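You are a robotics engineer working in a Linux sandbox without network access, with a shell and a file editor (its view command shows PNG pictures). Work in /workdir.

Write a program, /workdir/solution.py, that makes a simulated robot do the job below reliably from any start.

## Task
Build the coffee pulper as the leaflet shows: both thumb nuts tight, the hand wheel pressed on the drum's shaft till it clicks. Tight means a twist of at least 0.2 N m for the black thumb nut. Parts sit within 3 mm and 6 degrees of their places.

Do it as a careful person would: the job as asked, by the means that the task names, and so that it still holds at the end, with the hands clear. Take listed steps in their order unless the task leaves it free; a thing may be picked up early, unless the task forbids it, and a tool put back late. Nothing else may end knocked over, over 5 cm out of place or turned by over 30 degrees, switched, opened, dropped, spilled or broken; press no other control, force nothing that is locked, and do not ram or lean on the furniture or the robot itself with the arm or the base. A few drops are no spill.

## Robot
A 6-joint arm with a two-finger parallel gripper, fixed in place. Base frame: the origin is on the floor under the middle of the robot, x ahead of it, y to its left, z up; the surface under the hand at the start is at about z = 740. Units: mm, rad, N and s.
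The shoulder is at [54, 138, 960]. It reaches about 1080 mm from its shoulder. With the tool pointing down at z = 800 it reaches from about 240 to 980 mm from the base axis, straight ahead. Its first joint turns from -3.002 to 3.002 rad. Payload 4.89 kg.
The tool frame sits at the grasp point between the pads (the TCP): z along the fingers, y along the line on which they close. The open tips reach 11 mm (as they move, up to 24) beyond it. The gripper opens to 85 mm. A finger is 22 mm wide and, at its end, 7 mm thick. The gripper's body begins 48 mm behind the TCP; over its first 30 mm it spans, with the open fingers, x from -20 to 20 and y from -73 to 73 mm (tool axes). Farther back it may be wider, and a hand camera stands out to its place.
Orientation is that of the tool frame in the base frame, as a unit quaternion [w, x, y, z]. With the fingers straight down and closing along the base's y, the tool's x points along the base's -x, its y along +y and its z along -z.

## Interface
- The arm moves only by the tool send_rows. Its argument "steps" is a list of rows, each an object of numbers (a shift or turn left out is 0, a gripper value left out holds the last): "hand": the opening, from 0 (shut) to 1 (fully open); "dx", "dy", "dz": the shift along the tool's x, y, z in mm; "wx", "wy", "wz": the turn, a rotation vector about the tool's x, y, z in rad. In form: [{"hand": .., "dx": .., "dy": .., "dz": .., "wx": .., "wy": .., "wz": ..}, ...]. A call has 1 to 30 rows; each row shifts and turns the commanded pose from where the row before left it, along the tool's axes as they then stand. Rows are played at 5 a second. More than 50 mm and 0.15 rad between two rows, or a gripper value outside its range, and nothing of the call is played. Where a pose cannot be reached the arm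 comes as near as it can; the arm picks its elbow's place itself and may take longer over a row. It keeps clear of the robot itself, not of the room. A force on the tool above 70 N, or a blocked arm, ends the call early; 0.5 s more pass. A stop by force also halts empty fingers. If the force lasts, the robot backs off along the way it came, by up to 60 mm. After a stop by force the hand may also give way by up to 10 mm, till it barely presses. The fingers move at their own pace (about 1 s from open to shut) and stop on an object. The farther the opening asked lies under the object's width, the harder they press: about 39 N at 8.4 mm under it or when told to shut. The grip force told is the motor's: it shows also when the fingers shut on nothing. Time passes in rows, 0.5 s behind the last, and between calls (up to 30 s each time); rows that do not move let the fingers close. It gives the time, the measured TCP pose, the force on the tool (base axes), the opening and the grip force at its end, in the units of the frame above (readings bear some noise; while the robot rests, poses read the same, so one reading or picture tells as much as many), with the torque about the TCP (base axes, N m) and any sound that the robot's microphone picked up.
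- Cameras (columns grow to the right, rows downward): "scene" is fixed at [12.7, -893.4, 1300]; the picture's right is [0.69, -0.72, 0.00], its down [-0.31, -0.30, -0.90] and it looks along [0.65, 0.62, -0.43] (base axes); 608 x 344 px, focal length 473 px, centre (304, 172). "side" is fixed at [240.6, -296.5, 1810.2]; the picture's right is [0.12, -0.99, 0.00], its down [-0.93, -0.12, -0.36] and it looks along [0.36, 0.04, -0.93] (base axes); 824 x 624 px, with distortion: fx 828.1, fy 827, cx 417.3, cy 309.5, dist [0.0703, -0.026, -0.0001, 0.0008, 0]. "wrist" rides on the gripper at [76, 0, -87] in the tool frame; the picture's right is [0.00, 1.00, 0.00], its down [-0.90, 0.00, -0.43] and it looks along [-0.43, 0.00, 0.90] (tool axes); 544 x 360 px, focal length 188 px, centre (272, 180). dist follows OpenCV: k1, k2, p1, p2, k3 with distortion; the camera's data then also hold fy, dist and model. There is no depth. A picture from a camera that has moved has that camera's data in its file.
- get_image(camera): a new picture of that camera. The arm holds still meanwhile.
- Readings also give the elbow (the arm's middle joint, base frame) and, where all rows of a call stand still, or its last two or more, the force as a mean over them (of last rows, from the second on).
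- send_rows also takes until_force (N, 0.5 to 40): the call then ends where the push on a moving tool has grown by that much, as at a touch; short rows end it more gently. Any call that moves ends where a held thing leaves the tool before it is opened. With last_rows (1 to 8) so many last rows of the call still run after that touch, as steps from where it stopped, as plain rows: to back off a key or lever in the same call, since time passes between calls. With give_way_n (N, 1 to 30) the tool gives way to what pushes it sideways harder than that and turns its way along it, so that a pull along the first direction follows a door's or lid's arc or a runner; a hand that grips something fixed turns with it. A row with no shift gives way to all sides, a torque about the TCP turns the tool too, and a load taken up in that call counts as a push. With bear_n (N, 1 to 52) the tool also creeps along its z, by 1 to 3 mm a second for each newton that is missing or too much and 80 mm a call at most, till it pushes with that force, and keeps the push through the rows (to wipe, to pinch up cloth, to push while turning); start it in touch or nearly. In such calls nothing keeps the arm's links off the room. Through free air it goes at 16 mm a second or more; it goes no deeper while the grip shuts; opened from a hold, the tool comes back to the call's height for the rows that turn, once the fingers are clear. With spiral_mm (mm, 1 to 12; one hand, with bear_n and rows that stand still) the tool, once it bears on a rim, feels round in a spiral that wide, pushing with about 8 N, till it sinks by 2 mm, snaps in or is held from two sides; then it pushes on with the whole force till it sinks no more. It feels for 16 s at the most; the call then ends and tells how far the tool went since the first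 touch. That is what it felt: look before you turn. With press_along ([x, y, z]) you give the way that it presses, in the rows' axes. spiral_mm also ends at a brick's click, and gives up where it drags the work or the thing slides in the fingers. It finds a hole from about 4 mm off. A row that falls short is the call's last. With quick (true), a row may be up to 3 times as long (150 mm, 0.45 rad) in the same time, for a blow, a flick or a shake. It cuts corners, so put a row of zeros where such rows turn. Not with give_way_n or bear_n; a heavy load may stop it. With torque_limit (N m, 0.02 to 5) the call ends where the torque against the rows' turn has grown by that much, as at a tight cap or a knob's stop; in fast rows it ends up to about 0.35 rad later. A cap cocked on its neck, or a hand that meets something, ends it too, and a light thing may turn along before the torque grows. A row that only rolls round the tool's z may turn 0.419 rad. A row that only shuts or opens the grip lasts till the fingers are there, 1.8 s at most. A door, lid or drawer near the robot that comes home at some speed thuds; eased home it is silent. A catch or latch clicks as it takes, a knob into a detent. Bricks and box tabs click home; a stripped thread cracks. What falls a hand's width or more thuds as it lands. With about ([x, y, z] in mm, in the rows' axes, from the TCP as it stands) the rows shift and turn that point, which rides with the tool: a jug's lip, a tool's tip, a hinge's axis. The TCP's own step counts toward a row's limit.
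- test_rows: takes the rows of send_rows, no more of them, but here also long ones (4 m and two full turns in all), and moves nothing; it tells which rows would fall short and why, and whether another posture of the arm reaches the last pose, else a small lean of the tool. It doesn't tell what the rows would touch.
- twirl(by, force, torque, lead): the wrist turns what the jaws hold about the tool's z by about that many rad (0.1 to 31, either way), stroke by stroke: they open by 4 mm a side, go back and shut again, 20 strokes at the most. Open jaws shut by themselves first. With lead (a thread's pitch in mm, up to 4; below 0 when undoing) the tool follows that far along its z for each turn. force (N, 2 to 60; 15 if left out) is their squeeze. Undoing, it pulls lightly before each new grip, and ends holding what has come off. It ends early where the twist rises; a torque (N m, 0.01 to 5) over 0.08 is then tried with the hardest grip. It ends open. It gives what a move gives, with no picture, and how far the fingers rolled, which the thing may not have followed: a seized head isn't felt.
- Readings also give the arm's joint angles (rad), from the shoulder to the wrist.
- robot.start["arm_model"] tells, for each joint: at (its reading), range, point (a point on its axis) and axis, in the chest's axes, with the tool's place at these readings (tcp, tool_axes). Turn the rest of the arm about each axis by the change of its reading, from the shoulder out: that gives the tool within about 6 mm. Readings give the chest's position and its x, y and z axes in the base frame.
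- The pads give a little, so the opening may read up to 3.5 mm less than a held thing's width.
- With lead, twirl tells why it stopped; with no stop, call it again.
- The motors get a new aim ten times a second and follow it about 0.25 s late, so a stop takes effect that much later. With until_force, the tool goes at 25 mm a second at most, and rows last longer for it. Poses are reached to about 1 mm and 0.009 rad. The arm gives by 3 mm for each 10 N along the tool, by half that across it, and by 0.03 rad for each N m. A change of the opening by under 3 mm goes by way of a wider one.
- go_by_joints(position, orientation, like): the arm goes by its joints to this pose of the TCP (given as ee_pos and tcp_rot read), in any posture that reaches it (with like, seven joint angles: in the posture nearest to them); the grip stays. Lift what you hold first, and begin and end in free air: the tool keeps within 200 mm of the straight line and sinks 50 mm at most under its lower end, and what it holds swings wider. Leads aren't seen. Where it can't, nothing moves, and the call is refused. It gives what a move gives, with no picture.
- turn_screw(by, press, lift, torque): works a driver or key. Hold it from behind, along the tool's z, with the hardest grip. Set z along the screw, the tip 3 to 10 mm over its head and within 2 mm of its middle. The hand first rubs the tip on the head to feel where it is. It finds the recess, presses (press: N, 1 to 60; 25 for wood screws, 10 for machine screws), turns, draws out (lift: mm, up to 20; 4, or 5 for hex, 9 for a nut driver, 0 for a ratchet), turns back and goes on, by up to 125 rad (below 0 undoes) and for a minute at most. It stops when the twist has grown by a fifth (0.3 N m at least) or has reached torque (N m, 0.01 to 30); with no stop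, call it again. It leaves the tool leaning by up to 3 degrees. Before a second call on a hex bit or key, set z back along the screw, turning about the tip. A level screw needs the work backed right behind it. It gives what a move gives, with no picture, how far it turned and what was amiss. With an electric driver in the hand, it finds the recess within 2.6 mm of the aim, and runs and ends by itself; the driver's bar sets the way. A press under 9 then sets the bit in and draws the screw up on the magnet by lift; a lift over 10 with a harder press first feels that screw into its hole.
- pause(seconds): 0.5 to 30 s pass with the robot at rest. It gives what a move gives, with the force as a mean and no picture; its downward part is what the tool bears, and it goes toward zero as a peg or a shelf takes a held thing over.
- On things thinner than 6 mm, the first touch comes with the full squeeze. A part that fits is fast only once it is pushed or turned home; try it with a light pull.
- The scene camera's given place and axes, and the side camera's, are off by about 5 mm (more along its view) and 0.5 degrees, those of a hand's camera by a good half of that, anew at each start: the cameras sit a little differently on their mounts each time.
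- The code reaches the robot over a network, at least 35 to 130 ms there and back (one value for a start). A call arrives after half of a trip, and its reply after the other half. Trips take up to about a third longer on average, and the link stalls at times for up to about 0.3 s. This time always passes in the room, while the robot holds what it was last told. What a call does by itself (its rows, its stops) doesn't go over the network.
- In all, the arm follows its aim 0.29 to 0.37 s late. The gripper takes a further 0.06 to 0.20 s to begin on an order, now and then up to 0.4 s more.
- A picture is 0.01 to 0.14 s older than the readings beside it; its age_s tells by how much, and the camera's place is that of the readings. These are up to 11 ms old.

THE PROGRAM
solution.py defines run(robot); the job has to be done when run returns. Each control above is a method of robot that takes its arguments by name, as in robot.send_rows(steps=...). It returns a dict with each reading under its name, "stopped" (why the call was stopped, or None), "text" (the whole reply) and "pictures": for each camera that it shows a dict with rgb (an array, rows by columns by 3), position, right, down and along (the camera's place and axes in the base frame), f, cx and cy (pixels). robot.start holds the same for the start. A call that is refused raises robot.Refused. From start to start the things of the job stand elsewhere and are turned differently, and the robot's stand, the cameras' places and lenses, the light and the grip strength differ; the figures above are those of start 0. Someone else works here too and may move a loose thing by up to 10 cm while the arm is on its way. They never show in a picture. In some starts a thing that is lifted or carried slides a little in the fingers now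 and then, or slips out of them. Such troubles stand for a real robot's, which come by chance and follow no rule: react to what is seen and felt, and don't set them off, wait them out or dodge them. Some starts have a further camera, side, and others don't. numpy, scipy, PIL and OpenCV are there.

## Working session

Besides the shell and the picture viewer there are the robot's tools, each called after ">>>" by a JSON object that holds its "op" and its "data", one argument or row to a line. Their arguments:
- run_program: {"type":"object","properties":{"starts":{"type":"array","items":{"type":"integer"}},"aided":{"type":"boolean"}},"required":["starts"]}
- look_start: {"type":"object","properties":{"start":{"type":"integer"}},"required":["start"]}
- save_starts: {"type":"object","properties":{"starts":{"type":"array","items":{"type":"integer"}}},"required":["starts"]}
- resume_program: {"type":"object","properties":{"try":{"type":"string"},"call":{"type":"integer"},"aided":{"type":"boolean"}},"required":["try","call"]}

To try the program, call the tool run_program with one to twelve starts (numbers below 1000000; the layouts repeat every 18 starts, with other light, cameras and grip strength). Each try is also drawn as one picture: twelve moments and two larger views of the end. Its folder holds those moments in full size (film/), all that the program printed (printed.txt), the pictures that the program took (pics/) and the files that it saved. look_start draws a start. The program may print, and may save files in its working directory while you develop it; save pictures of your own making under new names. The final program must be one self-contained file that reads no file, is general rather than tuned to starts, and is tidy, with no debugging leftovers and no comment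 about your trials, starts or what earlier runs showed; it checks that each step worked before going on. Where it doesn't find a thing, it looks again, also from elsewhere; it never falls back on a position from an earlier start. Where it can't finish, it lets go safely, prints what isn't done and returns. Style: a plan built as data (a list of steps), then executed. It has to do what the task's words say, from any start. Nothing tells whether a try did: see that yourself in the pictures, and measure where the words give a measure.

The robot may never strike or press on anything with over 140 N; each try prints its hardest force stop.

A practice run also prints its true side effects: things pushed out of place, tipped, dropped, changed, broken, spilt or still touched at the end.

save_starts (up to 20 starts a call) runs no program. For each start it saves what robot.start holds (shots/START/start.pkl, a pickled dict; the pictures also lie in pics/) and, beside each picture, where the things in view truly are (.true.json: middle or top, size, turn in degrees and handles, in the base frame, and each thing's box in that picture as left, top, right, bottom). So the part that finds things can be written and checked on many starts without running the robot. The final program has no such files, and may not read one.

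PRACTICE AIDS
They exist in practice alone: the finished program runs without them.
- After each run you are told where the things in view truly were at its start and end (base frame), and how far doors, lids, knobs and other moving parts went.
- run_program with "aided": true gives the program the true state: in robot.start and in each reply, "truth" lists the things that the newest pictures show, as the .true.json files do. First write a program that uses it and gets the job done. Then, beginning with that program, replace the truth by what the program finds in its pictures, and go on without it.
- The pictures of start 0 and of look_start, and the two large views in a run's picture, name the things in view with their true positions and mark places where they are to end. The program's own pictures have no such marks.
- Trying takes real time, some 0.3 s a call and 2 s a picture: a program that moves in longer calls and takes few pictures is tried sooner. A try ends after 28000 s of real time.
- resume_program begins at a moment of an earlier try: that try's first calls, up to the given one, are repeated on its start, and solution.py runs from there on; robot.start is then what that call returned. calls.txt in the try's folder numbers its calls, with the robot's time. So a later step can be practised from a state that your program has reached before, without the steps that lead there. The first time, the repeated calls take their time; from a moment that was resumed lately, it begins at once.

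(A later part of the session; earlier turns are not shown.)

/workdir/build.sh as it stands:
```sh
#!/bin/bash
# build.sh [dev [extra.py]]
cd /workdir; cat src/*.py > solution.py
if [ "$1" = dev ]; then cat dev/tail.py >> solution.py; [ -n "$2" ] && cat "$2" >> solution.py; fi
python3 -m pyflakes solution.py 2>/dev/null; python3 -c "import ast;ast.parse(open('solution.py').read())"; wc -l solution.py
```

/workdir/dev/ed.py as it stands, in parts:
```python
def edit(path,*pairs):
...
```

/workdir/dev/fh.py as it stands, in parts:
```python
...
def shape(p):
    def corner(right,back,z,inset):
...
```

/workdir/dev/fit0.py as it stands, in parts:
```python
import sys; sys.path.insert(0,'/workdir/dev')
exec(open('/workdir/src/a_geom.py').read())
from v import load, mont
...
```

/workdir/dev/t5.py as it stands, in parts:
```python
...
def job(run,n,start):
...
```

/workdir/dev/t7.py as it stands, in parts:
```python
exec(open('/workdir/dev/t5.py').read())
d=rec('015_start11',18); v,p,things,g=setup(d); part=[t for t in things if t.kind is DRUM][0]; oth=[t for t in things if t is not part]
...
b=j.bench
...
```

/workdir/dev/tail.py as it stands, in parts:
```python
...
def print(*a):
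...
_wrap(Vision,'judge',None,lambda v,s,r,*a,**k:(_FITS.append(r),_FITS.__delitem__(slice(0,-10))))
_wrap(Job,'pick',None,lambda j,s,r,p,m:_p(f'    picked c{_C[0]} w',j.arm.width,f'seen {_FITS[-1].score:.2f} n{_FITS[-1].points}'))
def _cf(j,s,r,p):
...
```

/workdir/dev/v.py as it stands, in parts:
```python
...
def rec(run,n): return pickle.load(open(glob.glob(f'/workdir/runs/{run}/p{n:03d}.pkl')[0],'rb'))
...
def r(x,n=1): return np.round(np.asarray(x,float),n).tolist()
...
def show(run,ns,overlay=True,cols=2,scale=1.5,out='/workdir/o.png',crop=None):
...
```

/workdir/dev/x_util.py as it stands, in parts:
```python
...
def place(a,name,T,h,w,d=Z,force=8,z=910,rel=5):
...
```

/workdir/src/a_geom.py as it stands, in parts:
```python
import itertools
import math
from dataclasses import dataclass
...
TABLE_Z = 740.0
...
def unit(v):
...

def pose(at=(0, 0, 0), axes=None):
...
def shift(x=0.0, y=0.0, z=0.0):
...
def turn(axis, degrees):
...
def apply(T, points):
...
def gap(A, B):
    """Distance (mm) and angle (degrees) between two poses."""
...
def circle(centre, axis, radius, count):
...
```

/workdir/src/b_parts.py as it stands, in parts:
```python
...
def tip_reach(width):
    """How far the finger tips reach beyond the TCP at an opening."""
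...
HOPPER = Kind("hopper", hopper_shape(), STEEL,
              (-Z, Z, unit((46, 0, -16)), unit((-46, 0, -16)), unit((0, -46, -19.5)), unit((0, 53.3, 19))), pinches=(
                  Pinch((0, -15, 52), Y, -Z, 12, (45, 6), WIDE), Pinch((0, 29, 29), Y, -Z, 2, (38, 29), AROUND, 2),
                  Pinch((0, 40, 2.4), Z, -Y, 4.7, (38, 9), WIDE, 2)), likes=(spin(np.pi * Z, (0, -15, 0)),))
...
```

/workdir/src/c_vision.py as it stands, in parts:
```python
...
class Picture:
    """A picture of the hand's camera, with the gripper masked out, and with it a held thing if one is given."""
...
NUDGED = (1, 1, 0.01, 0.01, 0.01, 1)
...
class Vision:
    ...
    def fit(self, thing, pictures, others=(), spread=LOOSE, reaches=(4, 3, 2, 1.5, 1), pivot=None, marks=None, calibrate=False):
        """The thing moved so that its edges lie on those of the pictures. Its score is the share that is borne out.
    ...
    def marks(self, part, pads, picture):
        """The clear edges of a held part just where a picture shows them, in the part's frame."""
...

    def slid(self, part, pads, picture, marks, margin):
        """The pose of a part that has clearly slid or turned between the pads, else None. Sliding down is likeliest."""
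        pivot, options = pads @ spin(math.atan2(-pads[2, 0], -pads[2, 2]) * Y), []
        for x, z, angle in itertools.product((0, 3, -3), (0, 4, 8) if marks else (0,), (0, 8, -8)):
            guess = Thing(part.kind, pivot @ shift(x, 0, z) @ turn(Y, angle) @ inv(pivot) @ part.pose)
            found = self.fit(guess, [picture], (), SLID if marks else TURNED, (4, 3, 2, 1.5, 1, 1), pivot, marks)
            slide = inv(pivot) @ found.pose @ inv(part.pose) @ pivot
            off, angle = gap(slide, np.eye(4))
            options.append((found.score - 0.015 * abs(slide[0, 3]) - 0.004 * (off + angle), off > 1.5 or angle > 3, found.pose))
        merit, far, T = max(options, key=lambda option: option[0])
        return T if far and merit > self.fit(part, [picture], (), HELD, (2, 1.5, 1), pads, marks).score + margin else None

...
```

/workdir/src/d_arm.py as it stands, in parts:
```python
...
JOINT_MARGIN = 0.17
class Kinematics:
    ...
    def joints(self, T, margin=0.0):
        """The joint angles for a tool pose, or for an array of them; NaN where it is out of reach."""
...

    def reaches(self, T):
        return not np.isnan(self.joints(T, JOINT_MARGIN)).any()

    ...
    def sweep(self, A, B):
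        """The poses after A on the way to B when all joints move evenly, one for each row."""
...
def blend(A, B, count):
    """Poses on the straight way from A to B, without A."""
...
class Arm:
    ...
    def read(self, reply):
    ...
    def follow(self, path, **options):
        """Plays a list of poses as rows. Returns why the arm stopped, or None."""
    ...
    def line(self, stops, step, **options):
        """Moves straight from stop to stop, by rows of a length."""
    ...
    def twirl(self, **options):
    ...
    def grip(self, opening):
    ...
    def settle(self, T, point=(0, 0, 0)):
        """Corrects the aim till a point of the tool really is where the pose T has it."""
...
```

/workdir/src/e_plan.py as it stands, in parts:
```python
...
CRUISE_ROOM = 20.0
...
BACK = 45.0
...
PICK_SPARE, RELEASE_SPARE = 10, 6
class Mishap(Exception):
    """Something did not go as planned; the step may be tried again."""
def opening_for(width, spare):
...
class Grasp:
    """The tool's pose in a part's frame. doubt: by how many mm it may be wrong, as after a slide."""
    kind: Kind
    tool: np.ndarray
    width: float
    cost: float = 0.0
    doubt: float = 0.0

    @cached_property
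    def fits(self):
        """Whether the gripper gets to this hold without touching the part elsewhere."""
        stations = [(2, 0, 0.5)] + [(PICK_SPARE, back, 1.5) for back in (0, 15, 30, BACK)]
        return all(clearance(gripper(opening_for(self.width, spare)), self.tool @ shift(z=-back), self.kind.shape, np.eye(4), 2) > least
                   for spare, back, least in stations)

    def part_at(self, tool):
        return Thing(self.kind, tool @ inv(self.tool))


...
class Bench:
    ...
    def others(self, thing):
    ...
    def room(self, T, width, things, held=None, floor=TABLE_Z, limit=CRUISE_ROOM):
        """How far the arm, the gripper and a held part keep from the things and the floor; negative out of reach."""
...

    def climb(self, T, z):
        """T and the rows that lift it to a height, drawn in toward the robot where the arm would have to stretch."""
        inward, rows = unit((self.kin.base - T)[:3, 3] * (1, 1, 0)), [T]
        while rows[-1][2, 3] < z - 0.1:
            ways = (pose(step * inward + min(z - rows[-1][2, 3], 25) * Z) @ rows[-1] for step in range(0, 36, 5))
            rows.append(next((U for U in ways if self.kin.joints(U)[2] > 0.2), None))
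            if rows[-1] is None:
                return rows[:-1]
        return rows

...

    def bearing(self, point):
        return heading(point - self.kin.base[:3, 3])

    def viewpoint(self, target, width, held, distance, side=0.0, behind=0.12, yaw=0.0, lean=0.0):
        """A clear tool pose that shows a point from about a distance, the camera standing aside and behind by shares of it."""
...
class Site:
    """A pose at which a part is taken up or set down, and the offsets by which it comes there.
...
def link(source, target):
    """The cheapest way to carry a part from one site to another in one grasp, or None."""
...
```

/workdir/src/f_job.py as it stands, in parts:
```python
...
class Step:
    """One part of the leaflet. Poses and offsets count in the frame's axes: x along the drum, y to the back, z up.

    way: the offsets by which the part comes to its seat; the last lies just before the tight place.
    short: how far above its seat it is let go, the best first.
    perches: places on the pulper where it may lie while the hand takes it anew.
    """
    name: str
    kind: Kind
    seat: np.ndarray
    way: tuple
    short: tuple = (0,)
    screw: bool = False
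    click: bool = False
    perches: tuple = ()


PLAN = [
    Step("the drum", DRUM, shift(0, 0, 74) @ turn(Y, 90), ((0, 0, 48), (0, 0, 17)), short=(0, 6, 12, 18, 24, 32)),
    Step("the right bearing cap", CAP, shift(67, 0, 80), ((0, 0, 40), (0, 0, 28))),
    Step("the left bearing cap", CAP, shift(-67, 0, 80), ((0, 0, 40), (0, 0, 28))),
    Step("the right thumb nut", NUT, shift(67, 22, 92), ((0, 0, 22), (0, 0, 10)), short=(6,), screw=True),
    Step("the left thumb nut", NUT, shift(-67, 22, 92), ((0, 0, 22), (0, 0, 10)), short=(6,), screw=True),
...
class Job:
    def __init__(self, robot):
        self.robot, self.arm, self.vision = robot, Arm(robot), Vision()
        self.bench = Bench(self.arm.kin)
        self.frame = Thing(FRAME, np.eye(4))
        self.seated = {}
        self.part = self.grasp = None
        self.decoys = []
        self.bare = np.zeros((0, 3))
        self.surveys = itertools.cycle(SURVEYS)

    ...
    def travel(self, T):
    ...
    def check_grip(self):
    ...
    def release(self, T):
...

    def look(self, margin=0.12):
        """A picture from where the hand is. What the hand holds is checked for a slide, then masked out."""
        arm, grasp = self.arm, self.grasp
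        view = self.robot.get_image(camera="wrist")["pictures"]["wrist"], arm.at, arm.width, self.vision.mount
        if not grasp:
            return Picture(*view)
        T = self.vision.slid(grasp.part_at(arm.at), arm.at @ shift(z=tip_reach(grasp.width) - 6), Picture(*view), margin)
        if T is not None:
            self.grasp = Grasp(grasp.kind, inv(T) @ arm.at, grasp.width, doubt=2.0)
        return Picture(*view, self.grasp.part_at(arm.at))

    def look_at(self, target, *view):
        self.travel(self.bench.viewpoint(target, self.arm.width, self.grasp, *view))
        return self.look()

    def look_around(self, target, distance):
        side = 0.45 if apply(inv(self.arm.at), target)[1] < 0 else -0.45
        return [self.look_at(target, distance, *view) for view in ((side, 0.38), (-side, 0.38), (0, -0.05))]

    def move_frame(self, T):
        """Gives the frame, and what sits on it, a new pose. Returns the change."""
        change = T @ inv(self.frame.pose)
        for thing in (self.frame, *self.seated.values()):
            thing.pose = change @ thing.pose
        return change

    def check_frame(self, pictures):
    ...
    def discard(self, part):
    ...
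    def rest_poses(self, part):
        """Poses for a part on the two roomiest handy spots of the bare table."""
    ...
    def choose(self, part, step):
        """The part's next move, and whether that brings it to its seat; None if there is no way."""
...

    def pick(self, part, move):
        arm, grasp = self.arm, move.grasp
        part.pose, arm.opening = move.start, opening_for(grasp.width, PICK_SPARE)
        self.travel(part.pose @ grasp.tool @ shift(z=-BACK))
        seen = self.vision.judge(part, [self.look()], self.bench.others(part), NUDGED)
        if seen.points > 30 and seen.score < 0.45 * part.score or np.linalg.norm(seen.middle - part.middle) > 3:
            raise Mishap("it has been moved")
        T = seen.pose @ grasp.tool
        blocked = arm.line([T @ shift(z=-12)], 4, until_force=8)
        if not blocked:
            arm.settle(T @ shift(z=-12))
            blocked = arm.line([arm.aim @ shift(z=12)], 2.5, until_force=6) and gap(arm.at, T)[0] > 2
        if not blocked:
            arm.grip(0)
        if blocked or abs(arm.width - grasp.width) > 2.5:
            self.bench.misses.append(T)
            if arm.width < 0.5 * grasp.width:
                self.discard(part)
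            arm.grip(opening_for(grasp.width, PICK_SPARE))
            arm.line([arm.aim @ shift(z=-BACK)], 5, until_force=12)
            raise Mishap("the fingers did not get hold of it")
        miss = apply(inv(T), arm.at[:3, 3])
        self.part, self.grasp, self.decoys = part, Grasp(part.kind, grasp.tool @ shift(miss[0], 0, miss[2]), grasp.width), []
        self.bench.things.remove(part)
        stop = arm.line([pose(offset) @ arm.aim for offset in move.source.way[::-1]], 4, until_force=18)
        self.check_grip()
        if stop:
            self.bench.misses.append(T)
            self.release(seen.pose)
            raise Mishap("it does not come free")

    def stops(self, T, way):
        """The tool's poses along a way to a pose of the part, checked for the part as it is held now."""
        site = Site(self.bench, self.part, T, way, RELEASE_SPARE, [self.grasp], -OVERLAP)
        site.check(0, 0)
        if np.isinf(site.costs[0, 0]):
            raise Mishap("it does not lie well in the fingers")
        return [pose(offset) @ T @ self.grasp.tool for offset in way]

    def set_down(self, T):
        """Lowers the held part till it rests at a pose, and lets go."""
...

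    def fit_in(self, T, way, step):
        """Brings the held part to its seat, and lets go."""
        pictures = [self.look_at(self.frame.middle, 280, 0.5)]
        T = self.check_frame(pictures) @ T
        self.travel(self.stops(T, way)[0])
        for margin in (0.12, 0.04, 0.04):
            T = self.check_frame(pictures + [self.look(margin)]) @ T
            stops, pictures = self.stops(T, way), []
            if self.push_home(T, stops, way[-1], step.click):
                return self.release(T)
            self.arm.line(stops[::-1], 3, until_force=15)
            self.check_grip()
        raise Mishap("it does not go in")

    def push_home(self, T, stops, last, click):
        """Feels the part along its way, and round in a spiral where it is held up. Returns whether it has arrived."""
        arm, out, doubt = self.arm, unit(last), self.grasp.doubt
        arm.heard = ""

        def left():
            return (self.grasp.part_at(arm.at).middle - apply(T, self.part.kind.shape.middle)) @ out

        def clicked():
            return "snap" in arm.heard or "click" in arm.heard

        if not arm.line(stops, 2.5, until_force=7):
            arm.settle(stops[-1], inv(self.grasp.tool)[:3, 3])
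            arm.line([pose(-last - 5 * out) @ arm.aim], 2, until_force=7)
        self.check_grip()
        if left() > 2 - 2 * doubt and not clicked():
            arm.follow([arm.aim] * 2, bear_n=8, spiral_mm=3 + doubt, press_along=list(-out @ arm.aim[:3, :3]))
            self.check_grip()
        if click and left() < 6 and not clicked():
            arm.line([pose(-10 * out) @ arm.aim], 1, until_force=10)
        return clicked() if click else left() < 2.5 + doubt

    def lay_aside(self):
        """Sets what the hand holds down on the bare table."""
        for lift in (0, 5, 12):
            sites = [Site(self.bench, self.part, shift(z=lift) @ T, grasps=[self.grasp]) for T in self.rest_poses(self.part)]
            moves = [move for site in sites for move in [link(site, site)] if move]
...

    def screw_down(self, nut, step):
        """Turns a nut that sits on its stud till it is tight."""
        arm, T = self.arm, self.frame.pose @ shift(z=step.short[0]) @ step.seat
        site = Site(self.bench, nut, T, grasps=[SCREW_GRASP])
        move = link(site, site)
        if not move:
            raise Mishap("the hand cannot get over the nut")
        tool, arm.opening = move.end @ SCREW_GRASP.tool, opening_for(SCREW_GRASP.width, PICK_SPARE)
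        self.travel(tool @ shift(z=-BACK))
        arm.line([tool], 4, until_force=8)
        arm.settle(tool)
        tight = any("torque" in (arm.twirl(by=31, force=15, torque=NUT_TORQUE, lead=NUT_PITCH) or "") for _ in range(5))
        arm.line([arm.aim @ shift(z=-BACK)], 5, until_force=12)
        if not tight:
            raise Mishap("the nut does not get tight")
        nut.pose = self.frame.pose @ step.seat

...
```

```bash
cd /workdir && export OMP_NUM_THREADS=1; cat > /tmp/e1.py <<'E'
import sys; sys.path.insert(0,'/workdir/dev'); from ed import edit
edit('e_plan.py',
'''    """The tool's pose in a part's frame. doubt: by how many mm it may be wrong, as after a slide."""''','''    """The tool's pose in a part's frame."""''',
"    doubt: float = 0.0\n","",
("    def climb(","    def bearing("),'''    def climb(self, T, z, slant=0):
        """T and the rows that lift it to a height, drawn in toward the robot where the arm would have to stretch."""
        inward, rows = unit((self.kin.base - T)[:3, 3] * (1, 1, 0)), [T]
        while rows[-1][2, 3] < z - 0.1:
            rise = min(z - rows[-1][2, 3], 25) * (Z + slant * (len(rows) < 4))
            ways = (pose(step * inward + rise) @ rows[-1] for step in range(0, 21, 5))
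            rows.append(next((U for U in ways if self.kin.joints(U)[2] > 0.2), None))
            if rows[-1] is None:
                return rows[:-1]
        return rows

    def route(self, A, B, width, held):
        """The rows of the lowest clear way from A to B: up, across and down. Up and down slant where they must."""
        def clear(rows, least, floor):
            halves = (T for a, b in zip(rows, rows[1:]) for T in blend(a, b, 2))
            return all(self.room(T, width, self.things, held, floor, least + 1) > least for T in halves)

        def way_up(T, z, least, slants):
            least = min(self.room(T, width, self.things, held) - 1.5, least)
            return next((rows for slant in slants for rows in [self.climb(T, z, slant)] if clear(rows, least, TABLE_Z)), None)

        aslant = [*circle(0, Z, 0.4, 8)[0], *circle(0, Z, 1, 8)[0]]
        for least, slants in ((10, [0]), (10, [0] + aslant), (3, [0] + aslant)) if self.kin.reaches(np.array([A, B]), 0) else ():
            for rise in (0, 25, 50, 80, 120, 170, 230, 300):
                up, down = (way_up(T, min(A[2, 3], B[2, 3]) + rise, least, slants) for T in (A, B))
                if not up or not down:
                    break
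                over = [up[-1]] + self.kin.sweep(up[-1], down[-1])
                if clear(over, CRUISE_ROOM - 1, self.cruise_floor):
                    return up[1:] + over + down[::-1]
        raise Mishap("there is no clear way for the arm")

''')
edit('d_arm.py',"""    def reaches(self, T):
        return not np.isnan(self.joints(T, JOINT_MARGIN)).any()""","""    def reaches(self, T, margin=JOINT_MARGIN):
        return not np.isnan(self.joints(T, margin)).any()""")
edit('f_job.py',
"((0, 0, 48), (0, 0, 17))","((0, 0, 48), (0, 0, 38), (0, 0, 17))",
"    way: the offsets by which the part comes to its seat; the last lies just before the tight place.","    way: the offsets by which the part comes to its seat; all but the first lie just before a tight place.",
"self.part = self.grasp = None","self.part = self.grasp = self.marks = None",
("    def look(self, margin","    def look_at("),'''    def look(self):
        """A picture from where the hand is. What the hand holds is checked for a slide, then masked out."""
        arm, grasp = self.arm, self.grasp
        view = self.robot.get_image(camera="wrist")["pictures"]["wrist"], arm.at, arm.width, self.vision.mount
        picture = Picture(*view)
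        if not grasp:
            return picture
        pads = arm.at @ shift(z=tip_reach(grasp.width) - 6)
        T = self.vision.slid(grasp.part_at(arm.at), pads, picture, self.marks)
        if T is not None:
            self.grasp = Grasp(grasp.kind, inv(T) @ arm.at, grasp.width)
        self.marks = self.marks or self.vision.marks(self.grasp.part_at(arm.at), pads, picture)
        return Picture(*view, self.grasp.part_at(arm.at))

''',
("    def look_around(","    def move_frame("),'''    def near_side(self, target):
        return 1 if turn(Z, self.bench.bearing(target))[:3, 1] @ (self.arm.at[:3, 3] - target) > 0 else -1

    def look_around(self, target, distance):
        side = 0.45 * self.near_side(target)
        return [self.look_at(target, distance, *view) for view in ((side, 0.38), (-side, 0.38), (0, -0.05))]

''',
("    def pick(","    def stops("),'''    def pick(self, part, move):
        """Takes a part up. The grasp counts as a miss till the part has come free."""
        arm, grasp = self.arm, move.grasp
        part.pose, arm.opening = move.start, opening_for(grasp.width, PICK_SPARE)
        self.bench.misses.append(part.pose @ grasp.tool)
        self.travel(part.pose @ grasp.tool @ shift(z=-BACK))
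        seen = self.vision.fit(part, [self.look()], self.bench.others(part), NUDGED, (5, 4, 3, 2, 1.5, 1))
        if seen.points > 30 and seen.score < 0.45 * part.score or np.linalg.norm(seen.middle - part.middle) > 3:
            raise Mishap("it has been moved")
        T = seen.pose @ grasp.tool
        blocked = arm.line([T @ shift(z=-12)], 4, until_force=8)
        if not blocked:
            arm.settle(T @ shift(z=-12))
            blocked = arm.line([arm.aim @ shift(z=12)], 2.5, until_force=6) and gap(arm.at, T)[0] > 2
        if not blocked:
            arm.grip(0)
        if blocked or abs(arm.width - grasp.width) > 2.5:
            if arm.width < 0.5 * grasp.width:
                self.discard(part)
            arm.grip(opening_for(grasp.width, PICK_SPARE))
            arm.line([arm.aim @ shift(z=-BACK)], 5, until_force=12)
            raise Mishap("the fingers did not get hold of it")
        miss = apply(inv(T), arm.at[:3, 3])
        self.part, self.grasp = part, Grasp(part.kind, grasp.tool @ shift(miss[0], 0, miss[2]), grasp.width)
        self.marks, self.decoys = None, []
        self.bench.things.remove(part)
        self.look()
        stop = arm.line([pose(offset) @ arm.aim for offset in move.source.way[::-1]], 4, until_force=18)
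        self.check_grip()
        if stop:
            self.release(seen.pose)
            raise Mishap("it does not come free")
        self.bench.misses.pop()

''',
("    def fit_in(","    def screw_down("),'''    def fit_in(self, T, way, step):
        """Brings the held part to its seat, and lets go."""
        arm = self.arm
        pictures = [self.look_at(self.frame.middle, 220, 0.7 * self.near_side(self.frame.middle))]
        T = self.check_frame(pictures) @ T
        self.travel(self.stops(T, way)[0])
        for _ in range(3):
            T = self.check_frame(pictures + [self.look()]) @ T
            stops, pictures = self.stops(T, way), []
            if self.push_home(T, stops, way[-1], step.click):
                return self.release(T)
            arm.line([U for U in stops[::-1] if (U - arm.at)[:3, 3] @ way[-1] > 0], 3, until_force=15)
            self.check_grip()
        raise Mishap("it does not go in")

    def push_home(self, T, stops, last, click):
        """Feels the part along its way, and round in a spiral where it is held up. Returns whether it has arrived."""
        arm, out = self.arm, unit(last)
        arm.heard = ""

        def left():
            return (self.grasp.part_at(arm.at).middle - apply(T, self.part.kind.shape.middle)) @ out

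        def clicked():
            return "snap" in arm.heard or "click" in arm.heard

        held_up = arm.line(stops[:1], 2.5, until_force=7)
        for here, there in zip(stops, stops[1:] + [pose(-5 * out) @ T @ self.grasp.tool]):
            if not held_up:
                arm.settle(here, inv(self.grasp.tool)[:3, 3])
                held_up = arm.line([there @ inv(here) @ arm.aim], 2, until_force=7)
        self.check_grip()
        if left() > 2 and not clicked():
            arm.follow([arm.aim] * 2, bear_n=8, spiral_mm=4, press_along=list(-out @ arm.aim[:3, :3]))
            self.check_grip()
        if click and left() < 6 and not clicked():
            arm.line([pose(-10 * out) @ arm.aim], 1, until_force=10)
        return clicked() if click else left() < max(3.5, 0.2 * last @ out)

    def lay_aside(self):
        """Sets what the hand holds down on the bare table, or failing that on what is right below."""
        for lift in (0, 5, 12):
            sites = [Site(self.bench, self.part, shift(z=lift) @ T, grasps=[self.grasp]) for T in self.rest_poses(self.part)]
            moves = [move for site in sites for move in [link(site, site)] if move]
            for move in sorted(moves, key=lambda move: move.cost - 2 * move.end[2, 2])[:3]:
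                with contextlib.suppress(Mishap):
                    self.set_down(move.end)
                if not self.grasp:
                    return
        self.arm.line([shift(z=TABLE_Z - self.arm.aim[2, 3]) @ self.arm.aim], 4, until_force=4)
        self.release(self.grasp.part_at(self.arm.at).pose)

''')
edit('a_geom.py',"import itertools\n","import contextlib\nimport itertools\n")
edit('c_vision.py',"picture, marks, margin):","picture, marks):",".score + margin else None",".score + 0.1 else None")
E
python /tmp/e1.py; sed -i 's/^_wrap(Vision,.judge.,None,/_wrap(Vision,"fit",None,lambda v,s,r,*a,**k:_LAST.__setitem__("nudged",r) if len(a)>3 and a[3] is NUDGED else 0)\n&/; s/seen {_FITS\[-1\].score:.2f} n{_FITS\[-1\].points}/seen {_LAST["nudged"].score:.2f} n{_LAST["nudged"].points}/' dev/tail.py; ./build.sh dev; python dev/t7.py | head -3; cat dev/t6.py | head -30; python - <<'E'
exec(open('/workdir/dev/t5.py').read())
j=job('015_start1',125,1); part=[t for t in j.bench.things if t.kind is HOPPER][0]
m=j.choose(part,PLAN[7])[0]
A=shift(z=30)@m.start@m.grasp.tool; j.bench.things.remove(part); j.arm.at=A
B=j.bench.viewpoint(j.frame.middle,12,m.grasp,220,0.7*j.near_side(j.frame.middle))
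t=time.time(); R=j.bench.route(A,B,12,m.grasp); print(time.time()-t,r([T[:3,3] for T in R],0), r(j.frame.middle))
E
```

```text
1594 solution.py
drum edges 0.45383003395215443 tint 0.07545306
cost 1.9 w12 g0.4 lean 26>45 True [662.4, -439.3, 844.0] [-0.0, 0.0, 1.0]
[[-0.3, 0.9, -0.1, 530.1], [0.8, 0.4, 0.4, -397.9], [0.4, 0.0, -0.9, 844.3], [0.0, 0.0, 0.0, 1.0]] [[-0.8, 0.6, 0.0, 768.3], [0.6, 0.8, 0.0, -366.5], [0.0, 0.0, -1.0, 992.0], [0.0, 0.0, 0.0, 1.0]] [-0.97, 0.66, 1.41, 1.64, 1.46, 0.22] [-0.65, 0.77, 0.88, 1.65, 1.57, 0.01]
exec(open('/workdir/dev/t5.py').read())
j=job('014_start3',105,3); j.bare=np.array([[500,100,740.],[0,450,740]]); part=[t for t in j.bench.things if t.kind is PLATE][0]
for _ in range(3):
    t=time.time(); c=j.choose(part,PLAN[5]); say(c); print(time.time()-t)
    if c[1]: break
    part.pose=c[0].end
0.1677694320678711 [[526.0, -389.0, 869.0], [522.0, -379.0, 894.0], [519.0, -370.0, 919.0], [519.0, -370.0, 944.0], [519.0, -370.0, 969.0], [519.0, -370.0, 994.0], [519.0, -370.0, 1014.0], [519.0, -370.0, 1014.0], [532.0, -405.0, 1013.0], [545.0, -440.0, 1013.0], [557.0, -474.0, 1013.0], [568.0, -507.0, 1013.0], [578.0, -540.0, 1013.0], [587.0, -573.0, 1013.0], [595.0, -604.0, 1014.0], [595.0, -604.0, 1014.0], [595.0, -604.0, 1007.0], [595.0, -604.0, 982.0], [595.0, -604.0, 957.0], [595.0, -604.0, 932.0]] [649.5, -451.9, 799.0]
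```

```bash
cd /workdir && sed -i 's/for step in range(0, 21, 5))/for step in (0, 5, 10, 15))/' src/e_plan.py && ./build.sh dev && cat > dev/lg.sh <<'E'
#!/bin/bash
# lg.sh RUN : the unusual lines of each log
for d in /workdir/runs/$1*; do echo "== $(basename $d)"; grep -v -E "in place|twirl.*rose|^    picked|sits True|inspect .* moved [01] rest 0 tilt [0-2] |choose cost [0-2]\.[0-9] .*[0-9] $|^\[[0-9]+\|c[23][0-9]\|p14\] stock" $d/log.txt | grep -v -E "push .* -> \[-?[01](\.[0-9])?,-?[01](\.[0-9])?,-?[01](\.[0-9])?\] F \[-?[0-4],-?[0-4],-?[0-4]\] True" | sed -e 's/stopped in row [0-9]*: //; s/it sank and bears again, or is held from two sides/SPIRAL-sank/; s/the force on the tool changed by as much as was asked.*as the tool got/touch/; s/   ! send_rows/ !/; s/the held thing left the tool/LEFT/' | uniq -c | sed 's/^ *1 //' | cut -c1-${2:-170}; done
E
chmod +x dev/lg.sh
```

```text
1594 solution.py
```

>>> {"op": "run_program", "data": {
  "starts": [1,11,17,4],
  "aided": true
}}

```text
start 1: the program ran to its end; ended at 1836 s after 701 calls; force stops 0; side effects: none; picture: runs/016_start1/film.png
truly, at the start (base frame, mm): pulper frame middle [650.0, -452.0, 799.0], turned -46.0 degrees; copper drum middle [826.0, -253.0, 777.0], turned 133.0 degrees; breast plate middle [890.0, -312.0, 785.0], turned -137.0 degrees; bean chute middle [757.0, -185.0, 769.0], turned -137.0 degrees; bearing cap middle [412.0, -370.0, 746.0], turned 49.0 degrees; bearing cap middle [499.0, -534.0, 752.0], turned 88.0 degrees; cherry hopper middle [520.0, -663.0, 778.0], turned -135.0 degrees; black thumb nut middle [693.0, -591.0, 752.0], turned 179.0 degrees; black thumb nut middle [438.0, -805.0, 761.0], turned -117.0 degrees; hand wheel middle [360.0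, -583.0, 775.0], turned -157.0 degrees; left coffee pulper parts board middle [824.0, -242.0, 753.0], turned -137.0 degrees
truly, at the end (base frame, mm): pulper frame middle [650.0, -452.0, 799.0], turned -46.0 degrees; copper drum middle [674.0, -452.0, 813.0], turned 44.0 degrees; breast plate middle [635.0, -468.0, 808.0], turned -46.0 degrees; bean chute middle [614.0, -486.0, 770.0], turned -46.0 degrees; bearing cap middle [616.0, -391.0, 826.0], turned 134.0 degrees; bearing cap middle [708.0, -488.0, 826.0], turned 134.0 degrees; cherry hopper middle [659.0, -443.0, 873.0], turned -46.0 degrees; black thumb nut middle [725.0, -473.0, 844.0], turned 109.0 degrees; black thumb nut middle [632.0, -376.0, 844.0], turned -68.0 degrees; hand wheel middle [740.0, -520.0, 812.0], turned 80.0 degrees; coffee pulper leaflet middle [788.0, -693.0, 873.0], turned -136.0 degrees; left coffee pulper parts board middle [824.0, -242.0, 753.0], turned -137.0 degrees
c405 bean chute: it is not where it was
c429 bean chute: it is not where it was
c445 bean chute: it is not in sight
c469 bean chute: it is not where it was
c485 bean chute: it is not in sight
c509 bean chute: it is not where it was
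c518 bean chute: the arm fell short
c701 pulper is built. 1692s

start 11: the program ran to its end; ended at 1376 s after 536 calls; force stops 0; side effects: none; picture: runs/016_start11/film.png
truly, at the start (base frame, mm): pulper frame middle [755.0, -422.0, 799.0], turned 74.0 degrees; copper drum middle [913.0, -206.0, 777.0], turned 137.0 degrees; breast plate middle [981.0, -261.0, 785.0], turned -133.0 degrees; bean chute middle [840.0, -143.0, 769.0], turned -133.0 degrees; bearing cap middle [518.0, -353.0, 746.0], turned -139.0 degrees; bearing cap middle [712.0, -582.0, 746.0], turned 70.0 degrees; cherry hopper middle [626.0, -627.0, 778.0], turned -135.0 degrees; black thumb nut middle [617.0, -792.0, 752.0], turned 6.0 degrees; black thumb nut middle [553.0, -570.0, 761.0], turned 4.0 degrees; hand wheel middle [402.0, -514.0, 771.0], turned -79.0 degrees; right coffee pulper parts board middle [541.0, -619.0, 744.0], turned -135.0 degrees
truly, at the end (base frame, mm): pulper frame middle [755.0, -422.0, 799.0], turned 74.0 degrees; copper drum middle [742.0, -401.0, 813.0], turned -15.0 degrees; breast plate middle [775.0, -427.0, 808.0], turned 74.0 degrees; bean chute middle [801.0, -435.0, 770.0], turned 74.0 degrees; bearing cap middle [755.0, -352.0, 826.0], turned 74.0 degrees; bearing cap middle [719.0, -482.0, 826.0], turned 74.0 degrees; cherry hopper middle [743.0, -418.0, 873.0], turned 75.0 degrees; black thumb nut middle [698.0, -476.0, 844.0], turned -84.0 degrees; black thumb nut middle [735.0, -347.0, 844.0], turned -37.0 degrees; hand wheel middle [767.0, -309.0, 812.0], turned -15.0 degrees; left coffee pulper parts board middle [911.0, -195.0, 753.0], turned -133.0 degrees; coffee pulper leaflet middle [909.0, -632.0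, 873.0], turned -131.0 degrees
c108 right bearing cap: it has slipped out of the fingers
c110 right bearing cap: the arm fell short
c406 hopper: it has slipped out of the fingers
c481 hand wheel: it has slipped out of the fingers
c536 pulper is built. 1146s

start 17: the program ran to its end; ended at 1197 s after 431 calls; force stops 0; side effects: none; picture: runs/016_start17/film.png
truly, at the start (base frame, mm): pulper frame middle [756.0, -89.0, 799.0], turned -96.0 degrees; copper drum middle [751.0, 152.0, 777.0], turned -180.0 degrees; breast plate middle [839.0, 159.0, 785.0], turned -90.0 degrees; bean chute middle [655.0, 148.0, 769.0], turned -90.0 degrees; bearing cap middle [590.0, -426.0, 746.0], turned 168.0 degrees; bearing cap middle [584.0, -216.0, 746.0], turned -63.0 degrees; cherry hopper middle [819.0, -424.0, 778.0], turned -150.0 degrees; black thumb nut middle [624.0, -458.0, 753.0], turned -108.0 degrees; black thumb nut middle [812.0, -232.0, 752.0], turned -21.0 degrees; hand wheel middle [628.0, -312.0, 774.0], turned 84.0 degrees
truly, at the end (base frame, mm): pulper frame middle [756.0, -89.0, 799.0], turned -96.0 degrees; copper drum middle [772.0, -107.0, 813.0], turned -6.0 degrees; breast plate middle [735.0, -87.0, 808.0], turned -96.0 degrees; bean chute middle [708.0, -84.0, 770.0], turned -96.0 degrees; bearing cap middle [782.0, -23.0, 826.0], turned 84.0 degrees; bearing cap middle [767.0, -156.0, 826.0], turned -96.0 degrees; cherry hopper middle [768.0, -91.0, 873.0], turned -96.0 degrees; black thumb nut middle [803.0, -26.0, 844.0], turned -77.0 degrees; black thumb nut middle [788.0, -159.0, 844.0], turned 17.0 degrees; hand wheel middle [762.0, -202.0, 812.0], turned 174.0 degrees; coffee pulper leaflet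 middle [1027.0, -127.0, 873.0], turned -92.0 degrees; right coffee pulper parts board middle [773.0, -409.0, 744.0], turned -90.0 degrees
c181 left thumb nut: there is no way to grasp it
c205 left thumb nut: there is no way to grasp it
c227 left thumb nut: there is no way to grasp it
c431 pulper is built. 1211s

start 4: the program ran to its end; ended at 1033 s after 405 calls; force stops 0; side effects: none; picture: runs/016_start4/film.png
truly, at the start (base frame, mm): pulper frame middle [320.0, 617.0, 799.0], turned 48.0 degrees; copper drum middle [166.0, 841.0, 777.0], turned -135.0 degrees; breast plate middle [224.0, 907.0, 785.0], turned -45.0 degrees; bean chute middle [100.0, 770.0, 769.0], turned -45.0 degrees; bearing cap middle [588.0, 398.0, 755.0], turned -168.0 degrees; bearing cap middle [496.0, 277.0, 746.0], turned -159.0 degrees; cherry hopper middle [540.0, 595.0, 778.0], turned -53.0 degrees; black thumb nut middle [564.0, 492.0, 761.0], turned 143.0 degrees; black thumb nut middle [434.0, 356.0, 752.0], turned 44.0 degrees; hand wheel middle [365.0, 448.0, 774.0], turned 117.0 degrees; red sock middle [705.0, 348.0, 748.0], its own corners (two of the hem, then the upper outer ends) [[582.0, 270.0, 752.0], [748.0, 297.0, 748.0], [804.0, 463.0, 751.0], [750.0, 477.0, 756.0]], the middle of its top edge [683.0, 330.0, 746.0], 100% lying open; red sock middle [702.0, 350.0, 742.0], its own corners (two of the hem, then the upper outer ends) [[579.0, 273.0, 744.0], [746.0, 300.0, 742.0], [802.0, 466.0, 743.0], [745.0, 482.0, 745.0]], the middle of its top edge [680.0, 333.0, 741.0], 100% lying open; right coffee pulper parts board middle [548.0, 470.0, 744.0], turned -45.0 degrees
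truly, at the end (base frame, mm): pulper frame middle [320.0, 617.0, 799.0], turned 48.0 degrees; copper drum middle [320.0, 642.0, 813.0], turned 138.0 degrees; breast plate middle [336.0, 602.0, 808.0], turned 48.0 degrees; bean chute middle [356.0, 584.0, 770.0], turned 47.0 degrees; bearing cap middle [353.0, 677.0, 826.0], turned -132.0 degrees; bearing cap middle [263.0, 579.0, 826.0], turned -132.0 degrees; cherry hopper middle [311.0, 626.0, 873.0], turned 47.0 degrees; black thumb nut middle [336.0, 693.0, 844.0], turned 4.0 degrees; black thumb nut middle [246.0, 594.0, 844.0], turned 78.0 degrees; hand wheel middle [387.0, 739.0, 793.0], turned 4.0 degrees; coffee pulper leaflet middle [529.0, 890.0, 873.0], turned -46.0 degrees; right coffee pulper parts board middle [548.0, 470.0, 744.0], turned -45.0 degrees; left coffee pulper parts board middle [156.0, 840.0, 753.0], turned -45.0 degrees
c405 hand wheel: there is no clear way for the arm
c405 hand wheel: there is no clear way for the arm
c405 hand wheel: there is no clear way for the arm
c405 hand wheel: there is no clear way for the arm
c405 hand wheel: there is no clear way for the arm
c405 hand wheel: there is no clear way for the arm
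c405 e is no clear way for the arm
c405 done: the hand wheel 897s
```

```bash
cd /workdir && dev/lg.sh 016
```

```text
== 016_start1
 ! c65 136.7 SPIRAL-sank   [0,-2,-4] 55.5
[157|c79|p27] inspect cap [499,-533,753] 0.69 moved 1 rest 0 tilt 10 TRUE[0,-1,-1]t15
    p29 SLID [1.8,0,0.1][0,-11.8,0] TRUE[0,0,0]t14 was TRUE[0,-1,-1]t14
 ! c274 799.0    [8,-4,5] 10.0
[799|c274|p71]  push TRUE[0,0,0]t1 -> [4.3,-2.5,41.3] F [9,3,5] False
 ! c286 827.7 SPIRAL-sank   [-1,-1,1] 10.0
 ! c311 868.5 LEFT thud  [0,0,0] 0.0
## the bean chute: it has slipped out of the fingers
[902|c331|p89] stock ch[238,-262,760]0.36 bo[824,-242,744]0.74 bare 236
## the bean chute: it is not where it was
[965|c353|p100] stock ch[424,-514,743]0.31 bare 175
## the bean chute: it is not where it was
[1033|c377|p112] stock ch[266,-234,760]0.34 bare 237
## the bean chute: it is not where it was
[1097|c399|p123] stock ch[677,-235,749]0.28 bare 176
## the bean chute: it is not where it was
[1169|c423|p135] stock ch[195,-291,758]0.26 bare 237
## the bean chute: it is not where it was
[1233|c445|p146] stock  bare 179
## the bean chute: it is not in sight
[1289|c463|p155] stock ch[236,-263,760]0.34 bare 238
## the bean chute: it is not where it was
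[1354|c485|p166] stock  bare 180
## the bean chute: it is not in sight
[1409|c503|p175] stock ch[243,-259,755]0.38 bare 238
## the bean chute: it is not where it was
## the bean chute: the arm fell short
[1494|c536|p191] stock ch[823,-376,757]0.26 bare 232
[1546|c548|p197] inspect chute [797,-428,757] 0.63 moved 58 rest 1 tilt 0 TRUE[1,0,0]t90
    choose cost 1.0 w56 g0.5 lean 0>0 VIA [577,-152,757]
[1588|c568|p203] inspect chute [560,-144,757] 0.58 moved 3 rest 1 tilt 0 TRUE[1,-1,0]t90
    choose cost 0.3 w18 g0.0 lean 5>5 VIA [633,-467,902]
[1761|c667|p229] inspect wheel [635,-466,929] 0.58 moved 2 rest 0 tilt 0 TRUE[0,0,-1]t0
    choose cost 5.9 w10 g0.2 lean 90>60 
 ! c692 1818.2 touch snap  [0,0,0] 10.2
## The pulper is built.
== 016_start11
    choose cost 3.6 w56 g1.2 lean 30>41 
[145|c63|p21]  push TRUE[0,0,1]t90 -> [0,0.5,-5.8] F [0,0,-4] True
    choose cost 3.4 w14 g2.5 lean 0>0 VIA [565,-132,740]
 ! c107 247.4 LEFT   [0,0,0] 0.0
## the right bearing cap: it has slipped out of the fingers
## the right bearing cap: the arm fell short
[279|c126|p43] stock ca[504,-341,746]0.49 bare 109
    p50 SLID [0,-0.1,1.8][0,-0.1,0.1] TRUE[1,1,1]t0 was TRUE[0,1,-1]t0
 ! c228 461.1 SPIRAL-sank   [-2,1,1] 25.6
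[662|c250|p76] inspect nut [617,-791,752] 0.54 moved 1 rest 1 tilt 0 TRUE[0,-1,0]t180
    choose cost 4.5 w14 g1.8 lean 30>60 VIA [532,-201,753]
[728|c272|p82] inspect nut [526,-210,753] 0.51 moved 2 rest 2 tilt 0 TRUE[0,-1,0]t90
    choose cost 3.8 w26 g1.4 lean 45>45 
    choose cost 3.4 w10 g1.6 lean 30>30 
## the hopper: it has slipped out of the fingers
[1163|c425|p123] stock ho[626,-627,778]0.46 bare 210
[1240|c466|p136] inspect wheel [402,-513,771] 0.62 moved 0 rest 0 tilt 6 TRUE[0,-1,0]t6
 ! c480 1266.8 LEFT thud  [0,0,1] 0.1
## the hand wheel: it has slipped out of the fingers
[1296|c498|p146] stock wh[634,-555,776]0.58 bare 211
    p152 frame [0.3,0.2,0][0,0,0.4] TRUE[0,-1,0]t0
    p153 SLID [0.6,0.3,-0.2][0.3,-4.1,0.7] TRUE[-1,-1,0]t86 was TRUE[-2,-3,-1]t86
 ! c527 1359.1 touch snap  [1,1,-1] 18.2
## The pulper is built.
== 016_start17
[497|c181|p57] inspect nut [624,-458,753] 0.44 moved 0 rest 2 tilt 0 TRUE[0,0,0]t90
      3     choose None
## the left thumb nut: there is no way to grasp it
[553|c199|p66] stock bo[742,158,744]0.69 bare 308
[567|c205|p69] inspect nut [624,-459,753] 0.43 moved 1 rest 2 tilt 0 TRUE[0,1,0]t90
      3     choose None
## the left thumb nut: there is no way to grasp it
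[620|c221|p77] stock  bare 182
[635|c227|p80] inspect nut [625,-458,753] 0.47 moved 0 rest 2 tilt 0 TRUE[-1,0,0]t90
      3     choose None
## the left thumb nut: there is no way to grasp it
[691|c245|p89] stock bo[762,-408,744]0.47 bare 308
[706|c251|p92] inspect nut [624,-458,753] 0.43 moved 0 rest 2 tilt 0 TRUE[0,0,0]t90
    choose cost 3.9 w26 g1.4 lean 45>45 
 ! c277 762.5 SPIRAL-sank   [0,0,1] 26.9
    p105 frame [0.8,0.3,0][0,0,0.1] TRUE[-1,0,0]t0
    p115 frame [0.7,-0.4,0][0,0,-0.1] TRUE[-1,0,0]t0
 ! c386 1115.5 SPIRAL-sank   [0,0,0] 11.8
[1138|c400|p132] inspect wheel [629,-312,774] 0.65 moved 0 rest 0 tilt 9 TRUE[-1,0,0]t9
 ! c422 1178.8 touch snap  [-5,3,0] 18.1
[1179|c422|p136]  push TRUE[1,0,0]t90 -> [-0.7,-1.2,-0.1] F [-2,-5,1] True
## The pulper is built.
== 016_start4
 ! c58 131.5 SPIRAL-sank   [1,-1,-5] 55.4
[132|c58|p21]  push TRUE[0,0,0]t90 -> [1.3,2.1,-1] F [0,-1,-5] True
 ! c94 193.6 SPIRAL-sank   [-1,0,1] 64.2
[194|c94|p31]  push TRUE[0,0,0]t0 -> [0.8,1.3,9] F [0,1,1] False
[230|c119|p38] inspect cap [497,277,746] 0.52 moved 4 rest 0 tilt 0 TRUE[-1,0,0]t0
 ! c318 879.8 SPIRAL-sank   [1,1,0] 56.2
[880|c318|p82]  push TRUE[1,-1,0]t0 -> [-1,2,1] F [2,0,0] True
 ! c363 955.0 SPIRAL-sank   [-1,0,1] 11.8
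[955|c363|p92]  push TRUE[0,0,0]t0 -> [0.7,-1,6.6] F [-1,1,1] False
    p93 SLID [-0.6,-1,7.1][0.3,0.7,0] TRUE[-1,0,1]t0 was TRUE[0,-1,-6]t0
    p93 frame [0,-1.1,0][0,0,-0.2] TRUE[-1,1,0]t0
[990|c387|p99] inspect wheel [365,448,774] 0.63 moved 0 rest 0 tilt 10 TRUE[0,0,0]t9
    choose cost 5.9 w18 g0.5 lean 55>50 
    p103 SLID [-0.7,0.1,2][0.1,-0.9,0] TRUE[-1,0,1]t89 was TRUE[-2,1,0]t89
## the hand wheel: it does not lie well in the fingers
     13 ## the hand wheel: there is no clear way for the arm
## there is no clear way for the arm
## Not done: the hand wheel
```

```bash
cd /workdir && export OMP_NUM_THREADS=1; tail -n 22 runs/016_start4/log.txt | head -9 | cut -c1-200; tail -8 runs/016_start4/calls.txt; python dev/v.py 016_start4 100,101,102,103; cp o.png o8.png; python - <<'E'
exec(open('/workdir/dev/v.py').read())
for n in (84,85,86,87,88,89,197):
    d=rec('016_start1',n); print(n,[(t['centre'],t['tilt']) for t in d['truth'] if 'chute' in t['name']])
show('016_start1',[84,87,88,191,195,197],overlay=False,scale=1,cols=3)
E
```

```text
[981|c381|p96]  sits True 0.59/0.59 n1476 [1.1,0.4] TRUE[-1,1,0]t0
## the hopper: in place
[990|c387|p99] inspect wheel [365,448,774] 0.63 moved 0 rest 0 tilt 10 TRUE[0,0,0]t9
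    choose cost 5.9 w18 g0.5 lean 55>50 
    picked c397 w 17.9 seen 0.62 n204
    p103 SLID [-0.7,0.1,2][0.1,-0.9,0] TRUE[-1,0,1]t89 was TRUE[-2,1,0]t89
## the hand wheel: it does not lie well in the fingers
## the hand wheel: there is no clear way for the arm
## the hand wheel: there is no clear way for the arm
398 1017.2 s send_rows
399 1017.2 s get_image
400 1023.4 s send_rows
401 1023.5 s get_image
402 1026.1 s send_rows
403 1029.3 s send_rows
404 1030.6 s send_rows
405 1032.5 s send_rows
84 [([798.0, -428.0, 757.0], 90)]
85 [([798.0, -428.0, 757.0], 90)]
86 [([798.0, -428.0, 757.0], 90)]
87 [([798.0, -428.0, 757.0], 90)]
88 [([798.0, -428.0, 757.0], 90)]
89 [([798.0, -428.0, 757.0], 90)]
197 [([798.0, -428.0, 757.0], 90)]
```

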